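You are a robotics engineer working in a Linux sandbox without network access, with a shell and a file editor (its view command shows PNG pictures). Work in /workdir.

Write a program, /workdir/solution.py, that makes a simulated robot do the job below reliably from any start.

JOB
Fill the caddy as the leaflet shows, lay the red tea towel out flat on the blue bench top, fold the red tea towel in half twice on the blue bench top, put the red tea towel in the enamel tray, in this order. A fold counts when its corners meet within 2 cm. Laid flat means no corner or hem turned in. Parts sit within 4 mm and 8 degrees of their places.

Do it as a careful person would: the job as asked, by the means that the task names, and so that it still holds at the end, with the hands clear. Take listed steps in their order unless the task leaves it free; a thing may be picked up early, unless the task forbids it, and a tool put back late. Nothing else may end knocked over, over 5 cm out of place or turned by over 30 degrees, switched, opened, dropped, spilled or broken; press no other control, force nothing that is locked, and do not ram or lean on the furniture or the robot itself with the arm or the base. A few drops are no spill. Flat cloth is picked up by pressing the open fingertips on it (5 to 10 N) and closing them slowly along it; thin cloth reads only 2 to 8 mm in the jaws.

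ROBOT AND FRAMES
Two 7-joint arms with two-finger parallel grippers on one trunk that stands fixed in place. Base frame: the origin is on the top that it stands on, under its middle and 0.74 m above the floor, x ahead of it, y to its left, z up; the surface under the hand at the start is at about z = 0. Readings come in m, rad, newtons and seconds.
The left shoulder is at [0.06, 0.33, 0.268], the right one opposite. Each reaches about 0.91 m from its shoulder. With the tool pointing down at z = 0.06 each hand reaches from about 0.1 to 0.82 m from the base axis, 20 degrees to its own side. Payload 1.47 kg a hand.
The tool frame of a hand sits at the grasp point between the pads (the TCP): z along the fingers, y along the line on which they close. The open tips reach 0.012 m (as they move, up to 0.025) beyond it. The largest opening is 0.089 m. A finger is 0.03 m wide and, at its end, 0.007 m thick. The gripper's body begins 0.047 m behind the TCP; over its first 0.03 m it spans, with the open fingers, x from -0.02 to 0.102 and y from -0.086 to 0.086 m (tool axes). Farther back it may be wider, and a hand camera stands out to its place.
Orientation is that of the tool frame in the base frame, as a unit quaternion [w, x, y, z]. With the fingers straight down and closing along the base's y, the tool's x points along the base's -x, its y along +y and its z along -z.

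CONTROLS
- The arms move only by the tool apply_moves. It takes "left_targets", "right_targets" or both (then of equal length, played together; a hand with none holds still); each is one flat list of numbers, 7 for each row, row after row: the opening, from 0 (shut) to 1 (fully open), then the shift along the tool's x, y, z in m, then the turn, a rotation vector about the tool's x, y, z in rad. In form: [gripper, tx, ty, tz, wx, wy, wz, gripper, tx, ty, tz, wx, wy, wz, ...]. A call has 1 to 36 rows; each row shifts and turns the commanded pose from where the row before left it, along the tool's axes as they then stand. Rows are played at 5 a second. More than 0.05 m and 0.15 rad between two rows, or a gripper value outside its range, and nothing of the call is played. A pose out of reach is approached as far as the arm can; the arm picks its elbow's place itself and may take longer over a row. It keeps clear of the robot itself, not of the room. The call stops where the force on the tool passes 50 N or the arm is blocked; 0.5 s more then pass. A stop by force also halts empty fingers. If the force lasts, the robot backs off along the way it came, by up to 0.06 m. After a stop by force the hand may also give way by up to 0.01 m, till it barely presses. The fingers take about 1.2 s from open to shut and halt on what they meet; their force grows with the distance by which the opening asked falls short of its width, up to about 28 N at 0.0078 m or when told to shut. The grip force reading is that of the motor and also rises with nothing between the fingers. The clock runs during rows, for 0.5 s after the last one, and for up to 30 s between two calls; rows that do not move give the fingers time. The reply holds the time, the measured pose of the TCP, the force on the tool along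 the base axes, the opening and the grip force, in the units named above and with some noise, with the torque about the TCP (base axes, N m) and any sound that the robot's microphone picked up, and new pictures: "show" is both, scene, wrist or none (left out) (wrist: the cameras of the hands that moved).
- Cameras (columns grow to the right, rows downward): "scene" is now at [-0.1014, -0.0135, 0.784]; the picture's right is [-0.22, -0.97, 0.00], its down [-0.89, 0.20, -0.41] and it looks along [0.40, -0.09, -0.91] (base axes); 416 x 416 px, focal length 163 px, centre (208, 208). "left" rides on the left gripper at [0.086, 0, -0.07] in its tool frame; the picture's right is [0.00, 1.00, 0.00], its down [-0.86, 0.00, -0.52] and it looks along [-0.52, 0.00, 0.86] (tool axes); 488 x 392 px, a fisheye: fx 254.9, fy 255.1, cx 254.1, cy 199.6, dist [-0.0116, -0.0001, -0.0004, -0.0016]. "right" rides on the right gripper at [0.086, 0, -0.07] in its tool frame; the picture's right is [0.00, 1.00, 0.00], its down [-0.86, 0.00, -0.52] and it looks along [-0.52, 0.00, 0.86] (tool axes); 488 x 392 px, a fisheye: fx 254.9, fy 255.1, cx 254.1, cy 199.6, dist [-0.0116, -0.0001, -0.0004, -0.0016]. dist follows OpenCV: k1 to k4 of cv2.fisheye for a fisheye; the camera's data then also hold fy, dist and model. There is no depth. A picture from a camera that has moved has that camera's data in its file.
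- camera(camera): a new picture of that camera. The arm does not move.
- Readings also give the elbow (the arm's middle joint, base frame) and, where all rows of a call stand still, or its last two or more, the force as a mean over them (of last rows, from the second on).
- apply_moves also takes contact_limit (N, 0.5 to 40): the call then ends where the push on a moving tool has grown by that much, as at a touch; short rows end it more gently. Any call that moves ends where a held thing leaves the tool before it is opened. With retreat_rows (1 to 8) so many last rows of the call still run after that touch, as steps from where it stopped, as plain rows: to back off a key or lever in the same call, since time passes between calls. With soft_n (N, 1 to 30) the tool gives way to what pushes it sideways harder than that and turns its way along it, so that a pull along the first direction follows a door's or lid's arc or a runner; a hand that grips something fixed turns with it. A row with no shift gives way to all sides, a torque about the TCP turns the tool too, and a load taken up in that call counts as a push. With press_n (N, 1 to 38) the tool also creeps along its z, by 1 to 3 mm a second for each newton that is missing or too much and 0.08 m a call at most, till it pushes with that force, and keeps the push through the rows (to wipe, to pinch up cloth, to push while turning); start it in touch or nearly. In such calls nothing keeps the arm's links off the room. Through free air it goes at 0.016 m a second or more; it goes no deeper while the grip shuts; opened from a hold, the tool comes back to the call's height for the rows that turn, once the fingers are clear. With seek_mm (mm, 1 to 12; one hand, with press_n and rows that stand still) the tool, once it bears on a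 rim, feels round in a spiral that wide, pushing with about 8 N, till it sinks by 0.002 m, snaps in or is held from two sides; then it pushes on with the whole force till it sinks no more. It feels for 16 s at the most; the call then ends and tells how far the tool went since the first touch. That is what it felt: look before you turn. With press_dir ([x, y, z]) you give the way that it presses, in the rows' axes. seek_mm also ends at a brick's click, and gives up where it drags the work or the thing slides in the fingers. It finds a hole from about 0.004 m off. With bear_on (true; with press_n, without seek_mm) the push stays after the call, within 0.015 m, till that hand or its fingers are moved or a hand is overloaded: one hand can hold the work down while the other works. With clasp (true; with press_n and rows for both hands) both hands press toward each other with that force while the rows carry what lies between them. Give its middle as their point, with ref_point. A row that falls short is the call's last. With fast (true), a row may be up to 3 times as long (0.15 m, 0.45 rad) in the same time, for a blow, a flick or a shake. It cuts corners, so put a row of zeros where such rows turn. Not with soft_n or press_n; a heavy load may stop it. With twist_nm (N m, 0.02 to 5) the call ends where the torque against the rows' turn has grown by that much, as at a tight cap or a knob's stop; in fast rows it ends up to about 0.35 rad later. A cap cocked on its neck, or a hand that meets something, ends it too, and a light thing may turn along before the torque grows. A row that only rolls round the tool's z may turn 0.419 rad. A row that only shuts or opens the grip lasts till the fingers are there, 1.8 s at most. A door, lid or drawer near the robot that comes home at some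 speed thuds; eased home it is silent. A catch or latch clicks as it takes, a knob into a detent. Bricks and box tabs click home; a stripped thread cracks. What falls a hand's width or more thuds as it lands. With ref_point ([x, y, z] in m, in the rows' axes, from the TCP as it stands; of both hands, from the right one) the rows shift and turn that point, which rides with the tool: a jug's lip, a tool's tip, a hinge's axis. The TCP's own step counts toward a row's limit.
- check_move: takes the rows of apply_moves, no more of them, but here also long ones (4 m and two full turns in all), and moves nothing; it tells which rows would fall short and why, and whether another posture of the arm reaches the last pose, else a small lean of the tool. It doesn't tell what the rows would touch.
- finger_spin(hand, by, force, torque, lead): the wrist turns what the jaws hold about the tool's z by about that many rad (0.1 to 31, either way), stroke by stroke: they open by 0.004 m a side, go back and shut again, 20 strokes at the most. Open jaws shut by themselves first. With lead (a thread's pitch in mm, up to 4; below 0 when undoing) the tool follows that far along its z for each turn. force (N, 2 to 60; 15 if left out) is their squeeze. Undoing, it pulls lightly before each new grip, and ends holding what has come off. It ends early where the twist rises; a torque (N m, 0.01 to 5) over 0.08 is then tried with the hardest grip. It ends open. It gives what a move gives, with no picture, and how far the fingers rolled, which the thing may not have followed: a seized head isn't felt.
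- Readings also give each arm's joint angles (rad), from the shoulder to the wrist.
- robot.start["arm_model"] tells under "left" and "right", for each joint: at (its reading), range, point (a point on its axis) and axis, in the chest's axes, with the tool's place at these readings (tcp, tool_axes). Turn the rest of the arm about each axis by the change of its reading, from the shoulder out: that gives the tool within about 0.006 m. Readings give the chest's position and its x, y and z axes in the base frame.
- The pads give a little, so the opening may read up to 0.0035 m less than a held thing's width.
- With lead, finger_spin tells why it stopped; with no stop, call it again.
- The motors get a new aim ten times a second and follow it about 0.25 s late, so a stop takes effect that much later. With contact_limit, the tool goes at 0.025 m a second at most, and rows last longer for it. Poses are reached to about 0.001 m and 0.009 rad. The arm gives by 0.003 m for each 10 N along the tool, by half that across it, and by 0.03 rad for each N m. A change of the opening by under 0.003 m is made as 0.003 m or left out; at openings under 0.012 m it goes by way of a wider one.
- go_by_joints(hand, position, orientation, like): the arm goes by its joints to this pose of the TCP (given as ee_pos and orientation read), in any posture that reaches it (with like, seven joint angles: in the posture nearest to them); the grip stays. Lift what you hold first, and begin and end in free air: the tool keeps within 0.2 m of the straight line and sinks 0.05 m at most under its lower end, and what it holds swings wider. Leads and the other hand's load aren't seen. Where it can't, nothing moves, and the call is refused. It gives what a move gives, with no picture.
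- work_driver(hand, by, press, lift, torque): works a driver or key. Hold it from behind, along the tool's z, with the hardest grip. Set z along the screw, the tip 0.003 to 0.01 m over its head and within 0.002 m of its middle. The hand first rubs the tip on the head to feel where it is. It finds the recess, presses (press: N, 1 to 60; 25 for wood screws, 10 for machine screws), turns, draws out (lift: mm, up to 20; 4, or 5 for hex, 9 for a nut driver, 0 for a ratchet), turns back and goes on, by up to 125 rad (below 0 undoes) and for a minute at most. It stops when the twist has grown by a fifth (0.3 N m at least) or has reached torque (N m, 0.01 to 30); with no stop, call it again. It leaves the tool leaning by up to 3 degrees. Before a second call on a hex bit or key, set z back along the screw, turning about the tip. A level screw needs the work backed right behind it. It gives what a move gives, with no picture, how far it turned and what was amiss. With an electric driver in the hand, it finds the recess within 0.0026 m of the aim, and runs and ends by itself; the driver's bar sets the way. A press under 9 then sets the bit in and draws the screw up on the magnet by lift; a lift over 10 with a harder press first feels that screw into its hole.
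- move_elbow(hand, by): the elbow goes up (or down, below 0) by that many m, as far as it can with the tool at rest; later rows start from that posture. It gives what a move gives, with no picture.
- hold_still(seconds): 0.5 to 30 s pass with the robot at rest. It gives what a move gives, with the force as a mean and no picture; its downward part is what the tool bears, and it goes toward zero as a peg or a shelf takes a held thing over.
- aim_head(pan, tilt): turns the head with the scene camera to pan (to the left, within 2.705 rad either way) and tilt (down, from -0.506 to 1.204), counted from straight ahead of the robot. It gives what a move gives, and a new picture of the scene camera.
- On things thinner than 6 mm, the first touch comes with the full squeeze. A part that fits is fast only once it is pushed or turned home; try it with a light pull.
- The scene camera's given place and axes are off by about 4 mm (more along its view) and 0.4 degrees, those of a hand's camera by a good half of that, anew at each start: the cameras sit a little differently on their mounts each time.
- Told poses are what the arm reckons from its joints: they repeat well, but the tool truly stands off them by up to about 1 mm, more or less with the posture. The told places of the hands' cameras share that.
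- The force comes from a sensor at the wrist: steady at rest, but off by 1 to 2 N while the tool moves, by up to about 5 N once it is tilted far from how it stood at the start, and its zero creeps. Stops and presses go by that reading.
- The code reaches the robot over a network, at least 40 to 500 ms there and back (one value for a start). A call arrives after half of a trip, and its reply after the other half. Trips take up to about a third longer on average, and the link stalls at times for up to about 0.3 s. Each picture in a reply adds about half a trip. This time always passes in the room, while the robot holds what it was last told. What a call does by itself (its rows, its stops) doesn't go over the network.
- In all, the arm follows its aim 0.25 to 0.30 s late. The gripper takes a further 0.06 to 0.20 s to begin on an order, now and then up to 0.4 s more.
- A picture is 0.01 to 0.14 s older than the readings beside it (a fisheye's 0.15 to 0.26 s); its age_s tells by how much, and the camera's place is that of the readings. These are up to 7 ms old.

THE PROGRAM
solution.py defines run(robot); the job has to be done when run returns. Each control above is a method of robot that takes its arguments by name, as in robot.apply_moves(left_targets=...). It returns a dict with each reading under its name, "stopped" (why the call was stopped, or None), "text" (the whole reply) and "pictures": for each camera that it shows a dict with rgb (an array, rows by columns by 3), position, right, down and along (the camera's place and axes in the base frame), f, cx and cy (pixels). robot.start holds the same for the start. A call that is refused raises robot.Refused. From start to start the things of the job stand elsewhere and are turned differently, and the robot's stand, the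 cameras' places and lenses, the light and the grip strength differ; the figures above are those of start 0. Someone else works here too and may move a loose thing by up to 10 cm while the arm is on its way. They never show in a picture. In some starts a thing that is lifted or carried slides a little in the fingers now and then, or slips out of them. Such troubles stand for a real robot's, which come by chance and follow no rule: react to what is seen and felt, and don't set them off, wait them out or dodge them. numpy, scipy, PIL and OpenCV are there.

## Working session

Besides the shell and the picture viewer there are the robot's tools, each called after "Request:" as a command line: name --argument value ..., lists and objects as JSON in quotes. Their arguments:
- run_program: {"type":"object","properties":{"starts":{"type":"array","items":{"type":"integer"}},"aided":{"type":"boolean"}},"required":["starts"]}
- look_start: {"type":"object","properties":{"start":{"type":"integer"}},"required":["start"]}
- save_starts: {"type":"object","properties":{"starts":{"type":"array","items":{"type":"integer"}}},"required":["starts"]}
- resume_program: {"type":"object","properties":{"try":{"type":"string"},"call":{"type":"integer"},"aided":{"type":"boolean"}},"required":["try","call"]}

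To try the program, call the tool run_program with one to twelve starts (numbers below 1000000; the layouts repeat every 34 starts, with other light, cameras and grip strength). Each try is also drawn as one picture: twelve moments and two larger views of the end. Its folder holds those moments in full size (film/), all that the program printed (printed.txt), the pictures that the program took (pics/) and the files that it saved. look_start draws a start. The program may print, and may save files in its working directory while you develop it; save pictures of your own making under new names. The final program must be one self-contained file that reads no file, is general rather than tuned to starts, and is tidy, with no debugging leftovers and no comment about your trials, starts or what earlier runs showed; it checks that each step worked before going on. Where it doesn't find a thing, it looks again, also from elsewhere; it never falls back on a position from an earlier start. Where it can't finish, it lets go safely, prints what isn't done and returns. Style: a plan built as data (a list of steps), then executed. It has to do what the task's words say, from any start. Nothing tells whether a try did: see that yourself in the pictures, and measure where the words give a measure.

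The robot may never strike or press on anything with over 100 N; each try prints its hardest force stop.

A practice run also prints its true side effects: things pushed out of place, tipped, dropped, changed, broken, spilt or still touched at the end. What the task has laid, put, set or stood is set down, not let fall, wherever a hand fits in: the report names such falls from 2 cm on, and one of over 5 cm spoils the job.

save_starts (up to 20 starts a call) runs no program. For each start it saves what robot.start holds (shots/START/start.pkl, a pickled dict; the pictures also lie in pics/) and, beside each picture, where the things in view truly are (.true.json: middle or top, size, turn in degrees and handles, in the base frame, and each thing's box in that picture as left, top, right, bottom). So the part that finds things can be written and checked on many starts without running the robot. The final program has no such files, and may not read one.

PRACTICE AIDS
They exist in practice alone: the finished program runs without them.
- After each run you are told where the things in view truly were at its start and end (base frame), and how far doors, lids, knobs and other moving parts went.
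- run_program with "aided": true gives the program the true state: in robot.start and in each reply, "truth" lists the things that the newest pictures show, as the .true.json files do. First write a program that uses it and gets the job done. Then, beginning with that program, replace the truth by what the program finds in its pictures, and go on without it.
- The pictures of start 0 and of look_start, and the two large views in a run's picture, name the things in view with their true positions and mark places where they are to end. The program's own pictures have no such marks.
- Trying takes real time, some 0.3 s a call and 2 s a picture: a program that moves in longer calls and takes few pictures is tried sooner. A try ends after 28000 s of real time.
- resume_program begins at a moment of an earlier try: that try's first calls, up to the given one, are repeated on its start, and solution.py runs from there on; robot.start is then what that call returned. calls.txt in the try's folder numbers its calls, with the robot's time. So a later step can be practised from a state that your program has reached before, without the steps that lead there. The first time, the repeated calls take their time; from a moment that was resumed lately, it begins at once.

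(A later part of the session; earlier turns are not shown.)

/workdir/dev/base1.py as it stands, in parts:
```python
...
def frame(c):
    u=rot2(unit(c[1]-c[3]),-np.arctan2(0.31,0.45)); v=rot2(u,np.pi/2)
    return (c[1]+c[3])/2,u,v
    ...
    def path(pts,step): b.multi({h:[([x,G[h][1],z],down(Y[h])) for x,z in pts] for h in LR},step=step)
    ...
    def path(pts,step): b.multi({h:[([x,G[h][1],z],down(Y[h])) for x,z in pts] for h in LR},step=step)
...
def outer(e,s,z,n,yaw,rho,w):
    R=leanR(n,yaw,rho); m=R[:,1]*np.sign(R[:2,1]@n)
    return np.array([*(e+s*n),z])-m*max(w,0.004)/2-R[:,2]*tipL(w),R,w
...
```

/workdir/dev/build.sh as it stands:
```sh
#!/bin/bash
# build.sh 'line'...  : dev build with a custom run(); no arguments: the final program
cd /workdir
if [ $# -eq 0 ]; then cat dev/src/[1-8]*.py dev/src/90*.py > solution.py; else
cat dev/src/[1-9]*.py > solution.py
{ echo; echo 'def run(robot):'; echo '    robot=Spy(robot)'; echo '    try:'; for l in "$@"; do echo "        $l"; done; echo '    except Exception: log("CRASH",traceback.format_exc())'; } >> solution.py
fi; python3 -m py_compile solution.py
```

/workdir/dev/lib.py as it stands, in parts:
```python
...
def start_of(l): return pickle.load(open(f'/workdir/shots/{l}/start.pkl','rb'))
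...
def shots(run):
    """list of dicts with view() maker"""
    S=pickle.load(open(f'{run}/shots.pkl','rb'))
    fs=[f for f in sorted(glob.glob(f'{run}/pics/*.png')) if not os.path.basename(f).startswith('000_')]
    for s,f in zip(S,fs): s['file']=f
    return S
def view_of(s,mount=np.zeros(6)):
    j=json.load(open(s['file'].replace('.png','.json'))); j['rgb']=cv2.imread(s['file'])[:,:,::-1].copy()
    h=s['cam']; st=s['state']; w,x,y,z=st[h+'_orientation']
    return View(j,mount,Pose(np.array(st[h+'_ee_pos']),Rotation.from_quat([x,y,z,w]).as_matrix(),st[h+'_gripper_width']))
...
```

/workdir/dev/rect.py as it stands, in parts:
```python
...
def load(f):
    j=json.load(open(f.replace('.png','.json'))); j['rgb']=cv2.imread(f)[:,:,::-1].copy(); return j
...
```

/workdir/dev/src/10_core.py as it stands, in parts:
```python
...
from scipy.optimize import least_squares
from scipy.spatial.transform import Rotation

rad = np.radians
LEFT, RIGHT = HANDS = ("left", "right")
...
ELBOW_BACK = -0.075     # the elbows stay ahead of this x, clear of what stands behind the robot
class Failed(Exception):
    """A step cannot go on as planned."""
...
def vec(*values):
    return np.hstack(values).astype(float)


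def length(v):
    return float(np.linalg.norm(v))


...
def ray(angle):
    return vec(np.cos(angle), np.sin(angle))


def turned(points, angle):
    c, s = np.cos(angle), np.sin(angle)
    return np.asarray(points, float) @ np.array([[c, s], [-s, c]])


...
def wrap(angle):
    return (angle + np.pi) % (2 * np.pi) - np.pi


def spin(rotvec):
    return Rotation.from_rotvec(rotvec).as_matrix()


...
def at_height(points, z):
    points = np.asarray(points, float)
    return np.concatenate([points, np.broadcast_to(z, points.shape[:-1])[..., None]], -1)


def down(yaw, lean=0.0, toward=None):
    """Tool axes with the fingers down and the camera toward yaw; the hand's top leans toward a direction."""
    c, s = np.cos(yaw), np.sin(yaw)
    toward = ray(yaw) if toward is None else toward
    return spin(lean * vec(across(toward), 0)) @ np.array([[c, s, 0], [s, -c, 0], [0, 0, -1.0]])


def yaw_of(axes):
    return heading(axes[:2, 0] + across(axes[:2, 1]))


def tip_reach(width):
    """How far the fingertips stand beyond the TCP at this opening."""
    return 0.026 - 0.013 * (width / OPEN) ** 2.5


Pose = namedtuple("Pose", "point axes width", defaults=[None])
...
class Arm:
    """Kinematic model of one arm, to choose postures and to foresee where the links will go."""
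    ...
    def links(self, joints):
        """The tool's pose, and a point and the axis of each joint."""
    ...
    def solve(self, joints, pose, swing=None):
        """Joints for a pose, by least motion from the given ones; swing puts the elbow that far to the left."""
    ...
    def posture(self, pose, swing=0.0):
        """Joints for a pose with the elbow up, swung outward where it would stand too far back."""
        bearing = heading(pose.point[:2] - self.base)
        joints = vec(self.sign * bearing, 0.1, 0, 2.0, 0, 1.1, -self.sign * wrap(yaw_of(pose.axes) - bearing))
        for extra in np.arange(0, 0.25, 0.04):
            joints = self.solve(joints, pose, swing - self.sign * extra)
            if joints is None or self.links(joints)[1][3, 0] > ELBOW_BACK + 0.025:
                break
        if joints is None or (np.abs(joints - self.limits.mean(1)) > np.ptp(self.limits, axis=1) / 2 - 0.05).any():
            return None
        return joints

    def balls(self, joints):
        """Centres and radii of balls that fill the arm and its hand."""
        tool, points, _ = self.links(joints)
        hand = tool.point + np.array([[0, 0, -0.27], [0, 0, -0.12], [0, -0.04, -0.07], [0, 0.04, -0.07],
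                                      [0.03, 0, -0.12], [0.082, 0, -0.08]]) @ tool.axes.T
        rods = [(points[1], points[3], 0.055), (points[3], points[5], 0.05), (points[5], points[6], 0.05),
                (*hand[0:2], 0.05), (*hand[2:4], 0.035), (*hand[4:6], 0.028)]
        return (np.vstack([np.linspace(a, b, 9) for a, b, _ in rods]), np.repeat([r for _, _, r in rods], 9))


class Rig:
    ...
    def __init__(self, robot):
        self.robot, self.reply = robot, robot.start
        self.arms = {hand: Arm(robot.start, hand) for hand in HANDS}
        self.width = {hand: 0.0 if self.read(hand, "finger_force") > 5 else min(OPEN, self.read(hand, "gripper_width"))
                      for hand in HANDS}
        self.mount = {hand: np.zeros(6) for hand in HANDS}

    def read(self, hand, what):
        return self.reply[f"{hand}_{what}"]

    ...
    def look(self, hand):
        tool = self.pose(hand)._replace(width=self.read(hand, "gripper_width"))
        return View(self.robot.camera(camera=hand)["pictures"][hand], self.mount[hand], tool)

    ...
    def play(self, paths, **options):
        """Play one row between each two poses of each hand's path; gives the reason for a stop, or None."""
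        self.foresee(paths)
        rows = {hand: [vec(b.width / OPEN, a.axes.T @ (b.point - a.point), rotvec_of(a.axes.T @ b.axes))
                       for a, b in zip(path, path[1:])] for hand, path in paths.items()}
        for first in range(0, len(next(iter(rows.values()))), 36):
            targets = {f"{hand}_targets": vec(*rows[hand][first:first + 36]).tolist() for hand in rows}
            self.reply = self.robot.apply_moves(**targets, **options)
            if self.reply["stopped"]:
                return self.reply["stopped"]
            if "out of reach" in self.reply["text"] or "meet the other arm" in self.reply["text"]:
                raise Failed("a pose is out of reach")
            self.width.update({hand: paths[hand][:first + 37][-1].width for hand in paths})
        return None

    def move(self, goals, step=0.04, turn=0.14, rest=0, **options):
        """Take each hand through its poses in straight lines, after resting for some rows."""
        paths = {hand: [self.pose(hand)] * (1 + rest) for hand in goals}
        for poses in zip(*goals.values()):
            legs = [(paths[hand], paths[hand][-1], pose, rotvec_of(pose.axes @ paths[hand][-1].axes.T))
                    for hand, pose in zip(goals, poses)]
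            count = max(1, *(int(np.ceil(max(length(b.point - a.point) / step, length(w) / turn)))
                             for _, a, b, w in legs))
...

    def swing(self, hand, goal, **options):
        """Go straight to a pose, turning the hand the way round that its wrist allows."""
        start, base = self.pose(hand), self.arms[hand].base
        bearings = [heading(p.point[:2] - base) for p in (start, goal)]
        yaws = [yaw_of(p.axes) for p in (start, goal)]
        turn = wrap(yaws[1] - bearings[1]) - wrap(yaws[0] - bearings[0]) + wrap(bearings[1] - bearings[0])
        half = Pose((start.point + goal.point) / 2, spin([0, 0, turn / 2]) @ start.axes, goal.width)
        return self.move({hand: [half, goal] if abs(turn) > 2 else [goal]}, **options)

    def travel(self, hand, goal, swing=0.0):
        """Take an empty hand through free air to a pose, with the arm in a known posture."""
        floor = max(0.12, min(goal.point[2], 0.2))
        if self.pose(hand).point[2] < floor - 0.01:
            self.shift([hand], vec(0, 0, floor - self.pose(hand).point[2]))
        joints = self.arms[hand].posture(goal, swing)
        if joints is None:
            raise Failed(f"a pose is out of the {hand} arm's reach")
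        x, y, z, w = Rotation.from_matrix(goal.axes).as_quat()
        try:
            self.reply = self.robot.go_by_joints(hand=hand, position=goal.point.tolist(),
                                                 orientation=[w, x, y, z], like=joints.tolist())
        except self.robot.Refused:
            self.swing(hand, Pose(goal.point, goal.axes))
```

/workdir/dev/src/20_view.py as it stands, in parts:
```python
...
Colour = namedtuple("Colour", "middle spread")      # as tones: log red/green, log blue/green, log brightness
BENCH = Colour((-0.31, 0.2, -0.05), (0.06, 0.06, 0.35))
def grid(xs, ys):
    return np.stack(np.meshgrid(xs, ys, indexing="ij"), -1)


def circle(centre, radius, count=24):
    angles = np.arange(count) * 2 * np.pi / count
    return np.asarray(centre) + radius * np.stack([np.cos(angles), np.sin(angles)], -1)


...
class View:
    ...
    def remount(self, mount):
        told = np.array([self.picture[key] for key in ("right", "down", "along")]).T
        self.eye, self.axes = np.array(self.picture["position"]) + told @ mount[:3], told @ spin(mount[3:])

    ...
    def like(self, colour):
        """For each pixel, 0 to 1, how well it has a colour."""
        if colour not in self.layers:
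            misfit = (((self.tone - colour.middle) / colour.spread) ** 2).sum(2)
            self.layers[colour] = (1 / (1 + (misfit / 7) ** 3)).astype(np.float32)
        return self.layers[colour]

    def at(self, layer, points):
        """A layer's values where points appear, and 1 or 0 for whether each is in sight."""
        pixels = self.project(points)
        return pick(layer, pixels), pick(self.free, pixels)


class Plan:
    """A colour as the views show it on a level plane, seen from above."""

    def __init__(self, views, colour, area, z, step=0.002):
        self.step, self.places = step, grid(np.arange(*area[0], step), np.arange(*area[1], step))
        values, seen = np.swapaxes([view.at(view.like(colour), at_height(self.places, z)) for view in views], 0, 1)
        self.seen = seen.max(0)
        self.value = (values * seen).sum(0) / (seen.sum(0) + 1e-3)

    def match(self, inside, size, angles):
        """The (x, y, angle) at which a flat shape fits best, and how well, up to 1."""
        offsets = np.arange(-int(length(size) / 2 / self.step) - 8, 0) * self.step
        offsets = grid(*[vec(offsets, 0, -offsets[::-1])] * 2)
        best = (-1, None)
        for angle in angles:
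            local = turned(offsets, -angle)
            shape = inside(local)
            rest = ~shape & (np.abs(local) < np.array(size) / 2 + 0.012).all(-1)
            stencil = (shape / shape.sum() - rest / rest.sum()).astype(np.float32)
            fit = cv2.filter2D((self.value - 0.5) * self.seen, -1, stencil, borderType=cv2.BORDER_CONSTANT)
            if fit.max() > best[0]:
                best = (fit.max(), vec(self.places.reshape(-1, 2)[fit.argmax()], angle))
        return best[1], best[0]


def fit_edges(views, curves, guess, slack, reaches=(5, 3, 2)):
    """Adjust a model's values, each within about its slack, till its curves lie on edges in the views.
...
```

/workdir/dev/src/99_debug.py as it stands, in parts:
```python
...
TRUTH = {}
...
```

View /tmp/o.png

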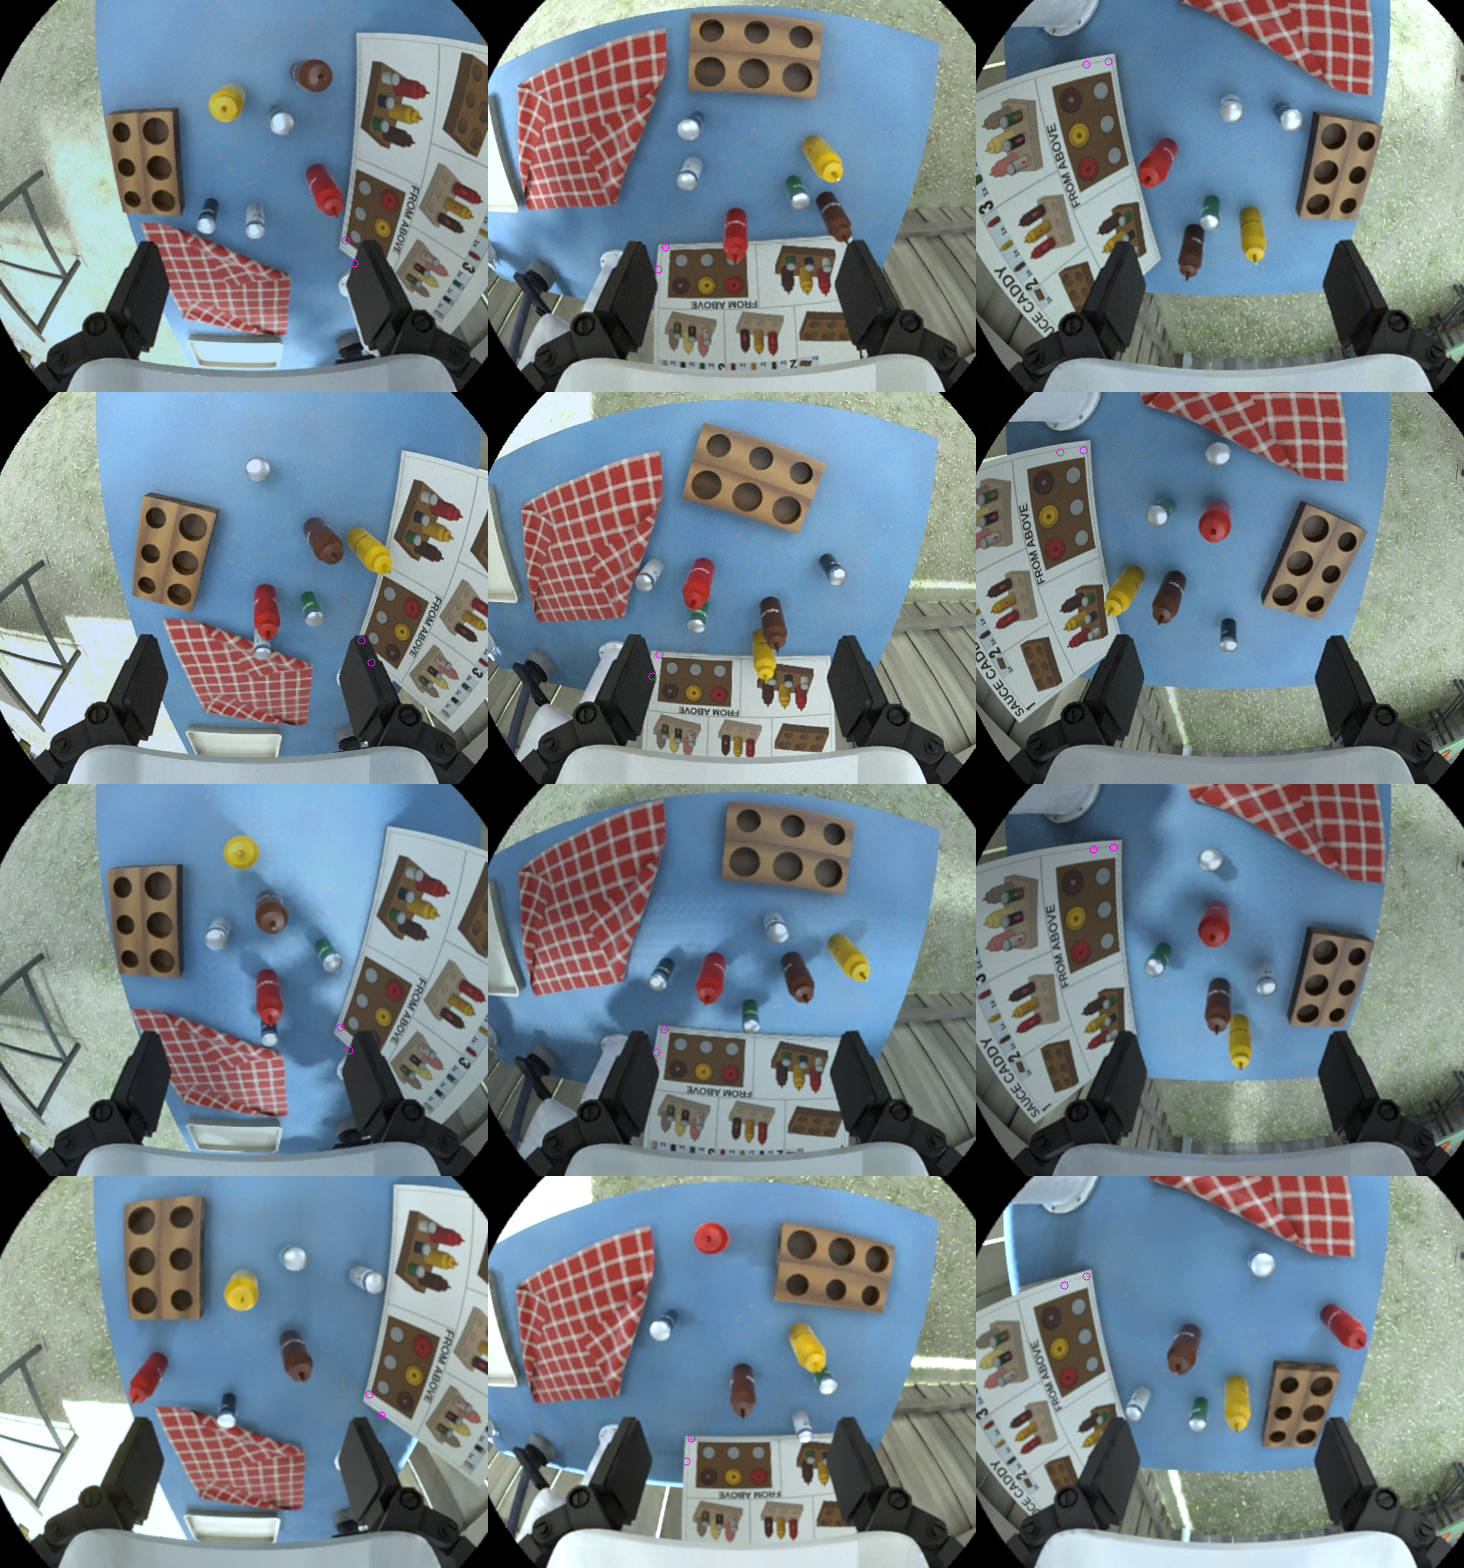

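```bash
cd /workdir && python3 - <<'E'
s=open('dev/src/10_core.py').read()
s=s.replace("joints = self.solve(joints, pose, swing - self.sign * extra)","joints = self.solve(joints, pose, swing - np.sign(bearing) * extra)")
old=s[s.index("        for extra in np.arange(0, 0.25, 0.04):"):s.index("    def balls(")]
new='''        for extra in np.arange(0, 0.13, 0.04):
            joints = self.solve(joints, pose, swing - np.sign(bearing) * extra)
            if joints is None or (np.abs(joints - self.limits.mean(1)) > np.ptp(self.limits, axis=1) / 2 - 0.05).any():
                return None
            if self.links(joints)[1][3, 0] > ELBOW_BACK + 0.02:
                return joints
        return None

'''
s=s.replace(old,new)
s=s.replace('''        """Play one row between each two poses of each hand's path; gives the reason for a stop, or None."""''','''        """Play one row between each two poses of each hand's path. With contact_limit, tells if it touched."""''')
s=s.replace('''            if self.reply["stopped"]:
                return self.reply["stopped"]
            if "out of reach" in self.reply["text"] or "meet the other arm" in self.reply["text"]:
                raise Failed("a pose is out of reach")
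            self.width.update({hand: paths[hand][:first + 37][-1].width for hand in paths})
        return None
''','''            self.width.update({hand: paths[hand][:first + 37][-1].width for hand in paths})
            stop = self.reply["stopped"]
            if stop and ("left the tool" in stop or not {"contact_limit", "seek_mm"} & set(options)):
                raise Failed(stop)
            if stop:
                return True
            if "out of reach" in self.reply["text"] or "meet the other arm" in self.reply["text"]:
                raise Failed("a pose is out of reach")
        return False
''')
s=s.replace('''            self.swing(hand, Pose(goal.point, goal.axes))
''','''            self.swing(hand, Pose(goal.point, goal.axes))
        if self.reply["stopped"]:
            raise Failed(self.reply["stopped"])
''')
s=s.replace('''    def swing(self''','''    def rise(self, hands, z, **options):
        """Move hands straight up or down to a height."""
        poses = {hand: self.pose(hand) for hand in hands}
        return self.move({hand: [Pose(vec(p.point[:2], z), p.axes)] for hand, p in poses.items()}, **options)

    def swing(self''')
s=s.replace("self.shift([hand], vec(0, 0, floor - self.pose(hand).point[2]))","self.rise([hand], floor)")
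open('dev/src/10_core.py','w').write(s)

s=open('dev/src/20_view.py').read()
s=s.replace('''    """A colour as the views show it on a level plane, seen from above."""

    def __init__(self, views, colour, area, z, step=0.002):''','''    """A layer of the views (a function of a view) as it lies on a level plane, seen from above."""

    def __init__(self, views, layer, area, z, step=0.002):''').replace("view.at(view.like(colour), at_height(self.places, z))","view.at(layer(view), at_height(self.places, z))")
open('dev/src/20_view.py','w').write(s)
E
cat > dev/src/30_caddy.py <<'E'


# ---------------------------------------------------------------- seeing the caddy and its parts

UP = vec(0, 0, 1)
Kind = namedtuple("Kind", "radius side painted height grip_z hole_radius")
BOTTLE = Kind(radius=0.021, side=0.09, painted=0.09, height=0.13, grip_z=0.087, hole_radius=0.0217)
POT = Kind(radius=0.016, side=0.066, painted=0.046, height=0.07, grip_z=0.06, hole_radius=0.0167)
CADDY_SIZE, CADDY_TOP, CADDY_FLOOR = vec(0.12, 0.188), 0.034, 0.008
SHEET_WIDTH, SHEET_TOP, SHEET_SLOPE = 0.42, 0.265, 0.5      # the leaflet leans back by that much of its height
WOOD = Colour((0.12, -0.15, -0.12), (0.06, 0.075, 0.19))
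CHROME = Colour((-0.09, 0.05, 0.33), (0.05, 0.045, 0.27))

# What the leaflet shows: each part with its hole, in the caddy's own frame, and its colour.
Part = namedtuple("Part", "name kind hole colour")
LEAFLET = [
    Part("relish bottle", BOTTLE, (-0.031, 0.0627), Colour((0.2, -0.04, -0.7), (0.12, 0.1, 0.2))),
    Part("mustard bottle", BOTTLE, (-0.031, 0), Colour((0.12, -1.05, -0.22), (0.08, 0.3, 0.25))),
    Part("tomato sauce bottle", BOTTLE, (-0.031, -0.0627), Colour((0.9, 0.04, -0.62), (0.2, 0.1, 0.25))),
    Part("herb pot", POT, (0.031, 0.0627), Colour((-0.56, -0.1, -0.58), (0.11, 0.1, 0.25))),
    Part("pepper pot", POT, (0.031, 0), Colour((-0.25, 0.18, -0.85), (0.12, 0.08, 0.22))),
    Part("salt pot", POT, (0.031, -0.0627), Colour((-0.11, 0.07, 0.05), (0.055, 0.04, 0.22))),
]
Found = namedtuple("Found", "foot axis score")      # the middle of a part's bottom, and the way to its top


def hole_of(part, caddy):
    return caddy[:2] + turned(part.hole, caddy[2])


def rims(parts, caddy):
    return at_height([circle(hole_of(part, caddy), part.kind.hole_radius) for part in parts], CADDY_TOP)


def fit_caddy(views, empty, caddy):
    """The caddy's (x, y, angle) near a guess, measured on the holes still empty; or None."""
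    caddy, found = fit_edges(views, lambda values, view: rims(empty, values), caddy, vec(0.005, 0.005, 0.02))
    return caddy if found[0] > 0.7 or found.mean() > 0.6 else None


def match_caddy(views, last=None):
    """The caddy's rough (x, y, angle) by its wood; if it was seen before, it has not been turned round."""
    def wood(local):
        holes = [np.linalg.norm(local - part.hole, axis=-1) < part.kind.hole_radius for part in LEAFLET]
        return (np.abs(local) < CADDY_SIZE / 2).all(-1) & ~np.any(holes, 0)

    angles = rad(np.arange(0, 360, 3)) if last is None else last[2] + rad(np.arange(-60, 61, 3))
    plan = Plan(views, lambda view: view.like(WOOD), ((0.2, 0.65), (-1.0, -0.3)), CADDY_TOP)
    caddy, fit = plan.match(wood, CADDY_SIZE, angles)
    if fit < 0.15:
        raise Failed("the caddy is not in sight")
    return caddy


def calibrate_camera(views, caddy):
    """The correction of the camera's mount by which views from several sides agree on the caddy's holes."""
    def curves(values, view):
        view.remount(values[3:])
        return rims(LEAFLET, values)

    values, found = fit_edges(views, curves, vec(caddy, np.zeros(6)), vec(0.01, 0.01, 0.05, [0.002] * 3, [0.005] * 3))
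    if found.mean() < 0.8:
        raise Failed("the caddy's holes are not in sight")
    return values[3:]


def find_sheet(views):
    """The middle of the leaflet's lower edge, and the way that it faces."""
    plan = Plan(views, lambda view: 1 - view.like(BENCH), ((-0.02, 0.32), (-1.1, -0.35)), 0, step=0.004)
    return plan.match(lambda local: (local[..., 0] < 0) & (local[..., 0] > -0.04) & (np.abs(local[..., 1]) < SHEET_WIDTH / 2),
                      (0.056, SHEET_WIDTH), rad(np.arange(-20, 21, 2)))[0]


def facing(view, feet, axis, kind):
    """For parts at feet: the directions toward the camera and to the side, and the sine and cosine of the view."""
    sight = view.eye - feet - axis * kind.side / 2
    sight /= np.linalg.norm(sight, axis=-1, keepdims=True)
    side = np.cross(axis, sight)
    sine = np.linalg.norm(side, axis=-1, keepdims=True) + 1e-6
    return np.cross(side / sine, axis), side / sine, sine[..., 0], sight @ axis


def likeness(views, part, feet, axis):
    """How well the views show the part at each of the feet: its colours within its outline and not around it."""
    kind, r = part.kind, part.kind.radius
    flank = [(*(r * ray(a)), z * kind.painted) for a in (-0.8, 0, 0.8) for z in (0.1, 0.35, 0.6, 0.9)]
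    top = [(*point, kind.side + 0.004) for point in circle((0, 0), 0.6 * r, 6)]
    top += [(0, 0, z) for z in (0.1, 0.11) if kind is BOTTLE]
    ring = [(0, side * (r + 0.006), z * kind.side) for side in (-1, 1) for z in (0.15, 0.5, 0.9)]
    ring += [(r + 0.006, 0, -0.004), (-r - 0.006, 0, kind.side + 0.01)]
    sums = np.zeros((2, 3, len(feet)))
    for view in views:
        front, side, sine, cosine = facing(view, feet, axis, kind)
        body, lid = view.like(part.colour), view.like(part.colour if kind is BOTTLE else CHROME)
        for row, (samples, layer, weight) in enumerate([(flank, body, sine ** 2), (top, lid, cosine > -0.3),
                                                        (ring, np.maximum(body, lid), 1)]):
            f, s, z = np.array(samples).T[..., None, None]
            value, seen = view.at(layer, feet + f * front + s * side + z * axis)
            sums[:, row] += (value * seen).mean(0) * weight, seen.mean(0) * weight
    flank, top, ring = sums[0] / (sums[1] + [[0.02], [0.1], [0.1]])
    return np.sqrt((flank + 0.02) * (top + 0.02)) - 0.7 * ring


def likeliest(views, part, feet, axes):
    scores = np.array([likeness(views, part, feet, axis) for axis in axes])
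    which, where = np.unravel_index(scores.argmax(), scores.shape)
    return Found(feet[where], axes[which], scores.max())


def fit_part(views, part, found):
    """A found part's place, measured on its two sides and the front of its bottom."""
    kind, heights, arc = part.kind, np.linspace(0.012, part.kind.side - 0.008, 12), np.linspace(-1.2, 1.2, 12)
    lines = [(0 * arc, 0 * arc + 1, heights), (0 * arc, 0 * arc - 1, heights), (np.cos(arc), np.sin(arc), 0 * arc + 0.001)]

    def pose(values):
        return Found(found.foot + vec(values[:2], 0), spin(values[2] * UP) @ found.axis, found.score)

    def outline(values, view):
        foot, axis, _ = pose(values)
        front, side, _, _ = facing(view, foot, axis, kind)
        return np.array([foot + kind.radius * (np.outer(f, front) + np.outer(s, side)) + np.outer(z, axis)
                         for f, s, z in lines])

    return pose(fit_edges(views, outline, np.zeros(3), vec(0.004, 0.004, 0.1), (4, 3, 2))[0])


def find_part(views, part, places):
    """A part at one of the places on the bench, standing or lying; or None."""
    near = at_height(grid(*[np.arange(-0.006, 0.0061, 0.002)] * 2).reshape(-1, 2), 0)
    best = likeliest(views, part, at_height(places, 0), [UP])
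    best = likeliest(views, part, best.foot + near, [UP])
    if best.score < 0.62:
        lying = likeliest(views, part, at_height(places, part.kind.radius), at_height(circle((0, 0), 1, 24), 0))
        lying = likeliest(views, part, lying.foot + near, [spin(turn * UP) @ lying.axis for turn in (-0.1, 0, 0.1)])
        best = max(best, lying, key=lambda found: found.score)
    return fit_part(views, part, best) if best.score > 0.4 else None
E
cat > dev/src/35_fill.py <<'E'


# ---------------------------------------------------------------- filling the caddy

CARRY_Z = 0.148     # height of a carried part's bottom: over the bottles in the caddy
LOOKOUTS = [[((0.33, -0.72, 0.33), -90), ((0.42, -0.63, 0.27), 0), ((0.33, -0.56, 0.33), 90)],
            [((0.38, -0.8, 0.3), -130), ((0.46, -0.7, 0.32), -40), ((0.4, -0.52, 0.3), 45)]]


def hand_points(width):
    """Points on the outside of a hand and its wrist, in the tool frame."""
    half, tip = width / 2, tip_reach(width)
    finger = [(half, tip), (half + 0.007, tip), (half + 0.009, 0), (half + 0.017, -0.015), (half + 0.028, -0.03),
              (half + 0.042, -0.047), (half + 0.042, -0.075), (half + 0.015, -0.047)]
    points = [(x, side * y, z) for y, z in finger for side in (-1, 1) for x in (-0.016, 0, 0.016)]
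    points += [(x, y, z) for x in (-0.02, 0.04, 0.06, 0.08, 0.102) for y in (-0.03, -0.01, 0.01, 0.03)
               for z in (-0.047, -0.075)]
    points += [(*point, z) for point in circle((0, 0), 0.052, 16) for z in (-0.08, -0.14, -0.2)]
    return np.array(points)


def clearance(pose, balls):
    """Least distance from a hand to things given as balls, one (x, y, z, radius) in each row."""
    points = pose.point + hand_points(pose.width) @ pose.axes.T
    return (cdist(points, balls[:, :3]) - balls[:, 3]).min()


def balls_of(part, found):
    kind = part.kind
    chain = [(z, kind.radius) for z in np.linspace(0.008, kind.side - 0.006, 8)]
    chain += [(0.1, 0.016), (0.115, 0.008), (0.125, 0.006)] * (kind is BOTTLE)
    return np.array([vec(found.foot + z * found.axis, radius) for z, radius in chain])


class Filling:
    """Puts the parts in the caddy with the right hand, and keeps what is known of where things are."""

    def __init__(self, rig):
        self.rig = rig
        self.caddy = self.sheet = None
        self.views, self.loose, self.placed, self.surveys = [], {}, [], 0

    def empty(self):
        return [part for part in LEAFLET if part not in self.placed]

    def seated(self, part):
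        return Found(vec(hole_of(part, self.caddy), CADDY_FLOOR), UP, 1)

    def obstacles(self, but=None):
        """All that stands on this end of the bench, as balls."""
        things = {**self.loose, **{part: self.seated(part) for part in self.placed}}
        block = self.caddy[:2] + turned(grid(np.linspace(-0.047, 0.047, 7), np.linspace(-0.081, 0.081, 11)), self.caddy[2])
        z, y = grid(np.arange(0, SHEET_TOP, 0.015), np.linspace(-1, 1, 29) * (SHEET_WIDTH / 2 - 0.01)).reshape(-1, 2).T
        sheet = at_height(self.sheet[:2] + turned(np.stack([-SHEET_SLOPE * z - 0.012, y], 1), self.sheet[2]), z)
        return np.vstack([at_height(at_height(block.reshape(-1, 2), 0.018), 0.018), at_height(sheet, 0.014),
                          *(balls_of(part, found) for part, found in things.items() if part is not but)])

    def free_places(self):
        """The places at which a loose part could be."""
        places = grid(np.arange(0.06, 0.6, 0.006), np.arange(-0.99, -0.25, 0.006)).reshape(-1, 2)
        x, y = turned(places - self.sheet[:2], -self.sheet[2]).T
        clear = (x > 0.012) | (np.abs(y) > SHEET_WIDTH / 2 + 0.02)
        clear &= np.linalg.norm(places - self.rig.arms[RIGHT].base, axis=1) > 0.1
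        for part in self.placed:
            clear &= np.linalg.norm(places - hole_of(part, self.caddy), axis=1) > 0.035
        return places[clear]

    def look_round(self):
        """Find the caddy from three sides, and from other ones each time."""
        rig, views = self.rig, []
        rig.rise([RIGHT], 0.33 if self.surveys else 0.38)
        self.surveys += 1
        for point, yaw in LOOKOUTS[(self.surveys - 1) % len(LOOKOUTS)]:
            (rig.travel if rig.width[RIGHT] else rig.swing)(RIGHT, Pose(vec(point), down(rad(yaw))))
            views.append(rig.look(RIGHT))
        caddy = match_caddy(views, self.caddy)
        if self.caddy is None:
            rig.mount[RIGHT] = calibrate_camera(views, caddy)
        self.caddy = fit_caddy(views, self.empty(), caddy) if self.empty() else caddy
        if self.caddy is None:
            self.caddy = caddy
            raise Failed("the caddy's holes are not in sight")
        return views

    def survey(self):
        self.loose = {}
        self.views = self.look_round()
        self.sheet = find_sheet(self.views)
        places = self.free_places()
        for part in self.empty():
            found = find_part(self.views, part, places)
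            log("FOUND", part.name, found, error(part, found))
            if found:
                self.loose[part] = found

    def choose_grasp(self, part):
        """The pose in which the jaws take a standing part, clear of its neighbours, and its lean."""
        foot, kind, balls = self.loose[part].foot, part.kind, self.obstacles(but=part)
        liked = wrap(self.caddy[2] - rad(90) * (kind is BOTTLE))
        options = []
        for lean in rad([0, 10, 18, 25]):
            for yaw in rad(np.arange(-150, 121, 15)):
                pose = Pose(foot + kind.grip_z * UP, down(yaw, lean), 2 * kind.radius + 0.02)
                room = min(clearance(pose._replace(point=pose.point + z * UP), balls) for z in (0, 0.03, 0.06))
                options.append((min(room, 0.016) - 0.001 * abs(yaw - liked) - 0.015 * lean, room, pose, lean))
        for _, room, pose, lean in sorted(options, key=lambda option: -option[0]):
            if room > 0.001 and all(self.rig.arms[RIGHT].posture(pose._replace(point=pose.point + z * UP)) is not None
                                    for z in (CARRY_Z, 0)):
                log("grasp yaw %.0f lean %.0f room %.3f" % (np.degrees(yaw_of(pose.axes)), np.degrees(lean), room))
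                return pose, lean
        raise Failed(f"there is no room to take the {part.name}")

    def still_there(self, part):
        view, found = self.rig.look(RIGHT), self.loose[part]
        score = likeness([view], part, found.foot[None], found.axis)[0]
        shift = length(fit_part([view], part, found).foot - found.foot)
        log("STILL %.2f %.1f" % (score, 1000 * shift), error(part, found))
        if score < 0.15 or shift > 0.005:
            raise Failed(f"the {part.name} is not where it was")

    def take(self, part, grasp):
        """Come down on a part from above, watching that it stays, and shut the jaws on it."""
        rig = self.rig
        rig.travel(RIGHT, Pose(vec(grasp.point[:2], 0.21), grasp.axes))
        rig.move({RIGHT: [grasp._replace(point=vec(grasp.point[:2], max(0.14, grasp.point[2] + 0.06)))]})
        self.still_there(part)
        if rig.move({RIGHT: [grasp]}, step=0.02, contact_limit=6):
            raise Failed(f"something is in the way of the {part.name}")
        rig.shift([RIGHT], 0, width=0.0)
        if abs(rig.read(RIGHT, "gripper_width") - 2 * part.kind.radius + 0.001) > 0.004:
            rig.shift([RIGHT], 0, width=grasp.width)
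            raise Failed(f"the jaws missed the {part.name}")

    def over_hole(self, part, lean):
        """Carry a part to over its hole, wherever the caddy now is."""
        for _ in range(3):
            axes = down(self.caddy[2] - rad(90) * (part.kind is BOTTLE), lean)
            self.rig.swing(RIGHT, Pose(vec(hole_of(part, self.caddy), CARRY_Z + part.kind.grip_z), axes), step=0.03)
            caddy = fit_caddy([self.rig.look(RIGHT)], self.empty(), self.caddy)
            log("OVER", None if caddy is None else np.round(1000 * (hole_of(part, caddy) - hole_of(part, self.caddy)), 1))
            if caddy is not None:
                self.caddy = caddy
                return Pose(vec(hole_of(part, caddy), part.kind.grip_z), axes)
            self.look_round()
        raise Failed("the caddy's holes are not in sight")

    def insert(self, part, lean):
        """Lower a held part into its hole, feeling for the hole if it meets the rim."""
        rig, goal = self.rig, self.over_hole(part, lean)
        rig.move({RIGHT: [goal._replace(point=goal.point + (CADDY_TOP + 0.018) * UP)]}, step=0.03)
        rig.move({RIGHT: [goal]}, step=0.01, contact_limit=5)
        for seek in (4, 9, None):
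            depth = rig.pose(RIGHT).point[2] - part.kind.grip_z
            log("DEPTH %.4f" % depth, seek)
            if depth < CADDY_TOP - 0.008:
                return
            if seek:
                rig.move({RIGHT: [rig.pose(RIGHT)]}, rest=3, press_n=10, seek_mm=seek)
        raise Failed(f"the {part.name} does not go into its hole")

    def release(self, part):
        self.rig.shift([RIGHT], 0, width=2 * part.kind.radius + 0.012)
        self.rig.rise([RIGHT], 0.2)

    def put_back(self, part, grasp):
        """Set a part that is still held down where it was taken from."""
        rig = self.rig
        rig.rise([RIGHT], CARRY_Z + grasp.point[2])
        rig.swing(RIGHT, Pose(grasp.point + CARRY_Z * UP, grasp.axes), step=0.03)
        rig.rise([RIGHT], grasp.point[2] + 0.025)
        rig.rise([RIGHT], grasp.point[2] - 0.004, step=0.01, contact_limit=4)
        self.release(part)

    def try_to_put(self, part):
        rig = self.rig
        if part not in self.loose:
            self.survey()
        if part not in self.loose:
            raise Failed(f"the {part.name} is not in sight")
        if self.loose[part].axis[2] < 0.5:
            raise Failed("LYING")
        grasp, lean = self.choose_grasp(part)
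        self.take(part, grasp)
        try:
            rig.rise([RIGHT], CARRY_Z + part.kind.grip_z, step=0.025)
            self.insert(part, lean)
        except Failed:
            if rig.read(RIGHT, "gripper_width") > part.kind.radius:
                self.put_back(part, grasp)
            raise
        self.release(part)
        score = likeness([rig.look(RIGHT)], part, self.seated(part).foot[None], UP)[0]
        log("SEATED %.2f" % score, error(part, self.seated(part)))
        self.placed.append(part)
        del self.loose[part]

    def put(self, part):
        for _ in range(6):
            try:
                TAG[0] = part.name
                return self.try_to_put(part)
            except Failed as failure:
                log("TROUBLE", failure)
                trouble, self.loose = failure, {}
                self.rig.shift([RIGHT], 0, width=max(0.05, self.rig.width[RIGHT]))
        raise trouble
E
sed -i 's/^from scipy.spatial.transform import Rotation/from scipy.spatial.distance import cdist\nfrom scipy.spatial.transform import Rotation/' dev/src/10_core.py
cat >> dev/src/99_debug.py <<'E'
def error(part, found):
    t = TRUTH.get(part.name)
    if not t or found is None: return ''
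    return 'err %s tilt %s' % (np.round(1000 * (found.foot + found.axis * part.kind.height / 2 - t['centre']), 1), t.get('tilt'))
def dev_fill(rig):
    rig.travel(LEFT, Pose(vec(0.35, 0.25, 0.3), down(0)))
    f = Filling(rig)
    for part in LEAFLET: f.put(part)
    return f
E
cat >> dev/lib.py <<'E'
def log(*a): pass
def error(*a): pass
TAG=['']
E
cat > /tmp/a.py <<'E'
exec(open('/workdir/dev/lib.py').read())
M=pickle.load(open('dev/mounts.pkl','rb'))
for run in sorted(glob.glob('runs/059_*')):
    S=shots(run); V=[view_of(s,M[run]) for s in S[:3]]; T=S[2]['truth']
    class R: arms={RIGHT:Arm(start_of(int(run[-2:])%34),RIGHT)}
    f=Filling(R); f.caddy=fit_caddy(V,LEAFLET,match_caddy(V)); f.sheet=find_sheet(V)
    L=T['leaflet']; a=rad(L['yaw']-90); t=np.array(L['centre'][:2])+0.0965*ray(a)
    out=[]; pl=f.free_places()
    for p in LEAFLET:
        g=find_part(V,p,pl); f.loose[p]=g; out.append('%4.1f %4.1f %.2f'%(*(1000*(g.foot[:2]-T[p.name]['centre'][:2])),g.score))
    print(run[-2:],np.round(1000*(f.sheet[:2]-t)),round(np.degrees(wrap(f.sheet[2]-a))),' | '.join(out))
    out=[]
    for p in LEAFLET:
        try: g,l=f.choose_grasp(p); out.append('%d/%d/%.0f'%(np.degrees(yaw_of(g.axes)),np.degrees(l),1000*clearance(g,f.obstacles(p))))
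        except Failed as e: out.append('FAIL')
        f.placed.append(p); del f.loose[p]
    print('     ',out)
E
python3 /tmp/a.py
```

```text
46 [-2. -1.] 0 -2.2  1.5 0.78 | -1.6  1.5 0.82 | -1.9  2.5 0.83 | -1.4  1.9 0.81 | -0.7  2.5 0.74 | -1.7  2.3 0.86
      ['-90/0/37', '-90/0/21', '-90/0/47', '0/0/68', '29/0/18', '0/0/40']
47 [1. 1.] 0 -0.5 -0.2 0.75 | -1.9 -1.2 0.76 | -0.0 -0.5 0.79 | -0.5 -0.4 0.68 | -1.7 -0.4 0.87 |  0.9 -1.4 0.69
      ['-135/0/18', '-105/0/41', '-105/0/29', '-14/0/57', '-14/0/51', '-14/0/57']
48 [-2. -6.] 1  0.7  0.9 0.78 | -0.5  0.3 0.80 | -0.5 -0.7 0.79 | -0.4 -0.9 0.81 |  1.3  0.3 0.75 |  0.5 -0.2 0.89
      ['-90/0/37', '-90/0/20', '-90/0/60', '0/0/39', '14/0/19', '0/0/18']
49 [-1.  2.] 1 -0.6  1.2 0.70 |  0.6  0.4 0.75 | -0.5  0.3 0.86 | -0.7  1.1 0.72 | -1.1  1.9 0.77 |  0.3  0.5 0.83
      ['-90/0/51', '-90/0/37', '-90/0/47', '45/0/28', '0/0/40', '0/0/83']
50 [-2. -1.] -1  0.5 -1.4 0.79 | -0.2 -1.7 0.84 |  0.7 -0.7 0.72 |  0.0 -1.1 0.85 |  0.2 -0.5 0.71 | -0.1 -1.6 0.86
      ['-90/0/57', '-90/0/52', '-90/0/31', '14/0/15', '0/0/44', '0/10/110']
51 [-1.  0.] 0  0.1  1.9 0.75 | -0.2  0.9 0.79 |  1.3  1.0 0.88 | -0.1  2.3 0.74 | -0.0  2.3 0.82 | -6.3 -2.1 0.78
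      ['-90/0/36', '-90/0/58', '-90/0/66', '0/0/30', '-29/0/28', '0/0/76']
53 [0. 3.] 0 -1.3 -1.5 0.82 | -0.6 -1.1 0.81 | -1.3 -1.6 0.74 | -1.5  1.1 0.87 | -0.5 -0.5 0.73 |  1.4 -0.4 0.75
      ['29/10/22', '90/0/47', '0/25/12', '105/0/32', '119/0/50', '105/0/55']
54 [-0. -1.] -1  0.4 -1.2 0.70 | -1.8 -2.1 0.85 |  1.0 -1.5 0.73 |  0.4 -0.4 0.80 |  1.2 -1.5 0.50 |  1.1 -0.8 0.63
      ['-105/0/22', '-90/0/72', '-90/0/59', '0/0/61', '0/0/119', '119/0/24']
55 [ 1. -5.] -1 -1.8 -1.0 0.76 | -1.3 -1.0 0.88 |  0.9 -1.4 0.73 |  0.4 -0.3 0.71 | -1.0  0.0 0.73 | -1.3 -0.4 0.87
      ['90/0/71', '90/0/24', '90/0/83', '105/0/56', '119/0/154', '119/0/24']
56 [-1. -3.] 0 -1.2 -1.7 0.84 | -2.3  2.1 0.91 | -0.5  2.1 0.80 | -1.8 -0.1 0.76 | -2.0  2.2 0.69 | -0.6  1.0 0.86
      ['-90/0/114', '-90/0/44', '-90/0/64', '-150/0/30', '0/0/47', '0/0/55']
57 [-1. -3.] -1 -2.4  0.6 0.69 | -1.9  3.0 0.83 | -1.0  1.6 0.80 | -1.4  1.5 0.77 | -1.8  1.8 0.77 |  0.5  1.2 0.89
      ['-90/0/77', '-90/0/39', '-90/0/57', '-59/0/21', '-14/0/22', '-14/10/56']
58 [-1. -1.] 1 -2.5 -0.4 0.73 | -2.0 -0.5 0.79 | -1.4 -0.0 0.77 | -2.1 -0.9 0.76 | -1.0  0.8 0.71 | -3.1 -1.7 0.91
      ['-75/0/21', '-59/0/23', '-75/0/31', '-135/0/28', '14/0/53', '14/0/42']
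```

```bash
cd /workdir && python3 - <<'E'
s=open('dev/src/35_fill.py').read()
s=s.replace('''    def still_there(self, part):
        view''','''    def look_closer(self, part):
        """How far a part is from where it was thought to be, by one more view from near by."""
        view''')
s=s.replace('''            raise Failed(f"the {part.name} is not where it was")
''','''            raise Failed(f"the {part.name} is not where it was")
        log("   ", error(part, fit_part([*self.views, view], part, found)), error(part, fit_part([view], part, found)))
        return fit_part([*self.views, view], part, found).foot - found.foot
''')
s=s.replace('''        self.still_there(part)
        if rig.move({RIGHT: [grasp]}, step=0.02, contact_limit=6):''','''        if rig.move({RIGHT: [grasp._replace(point=grasp.point + self.look_closer(part))]}, step=0.02, contact_limit=6):''')
open('dev/src/35_fill.py','w').write(s)
E
dev/build.sh 'dev_fill(Rig(robot))'
```

```text
(no output)
```

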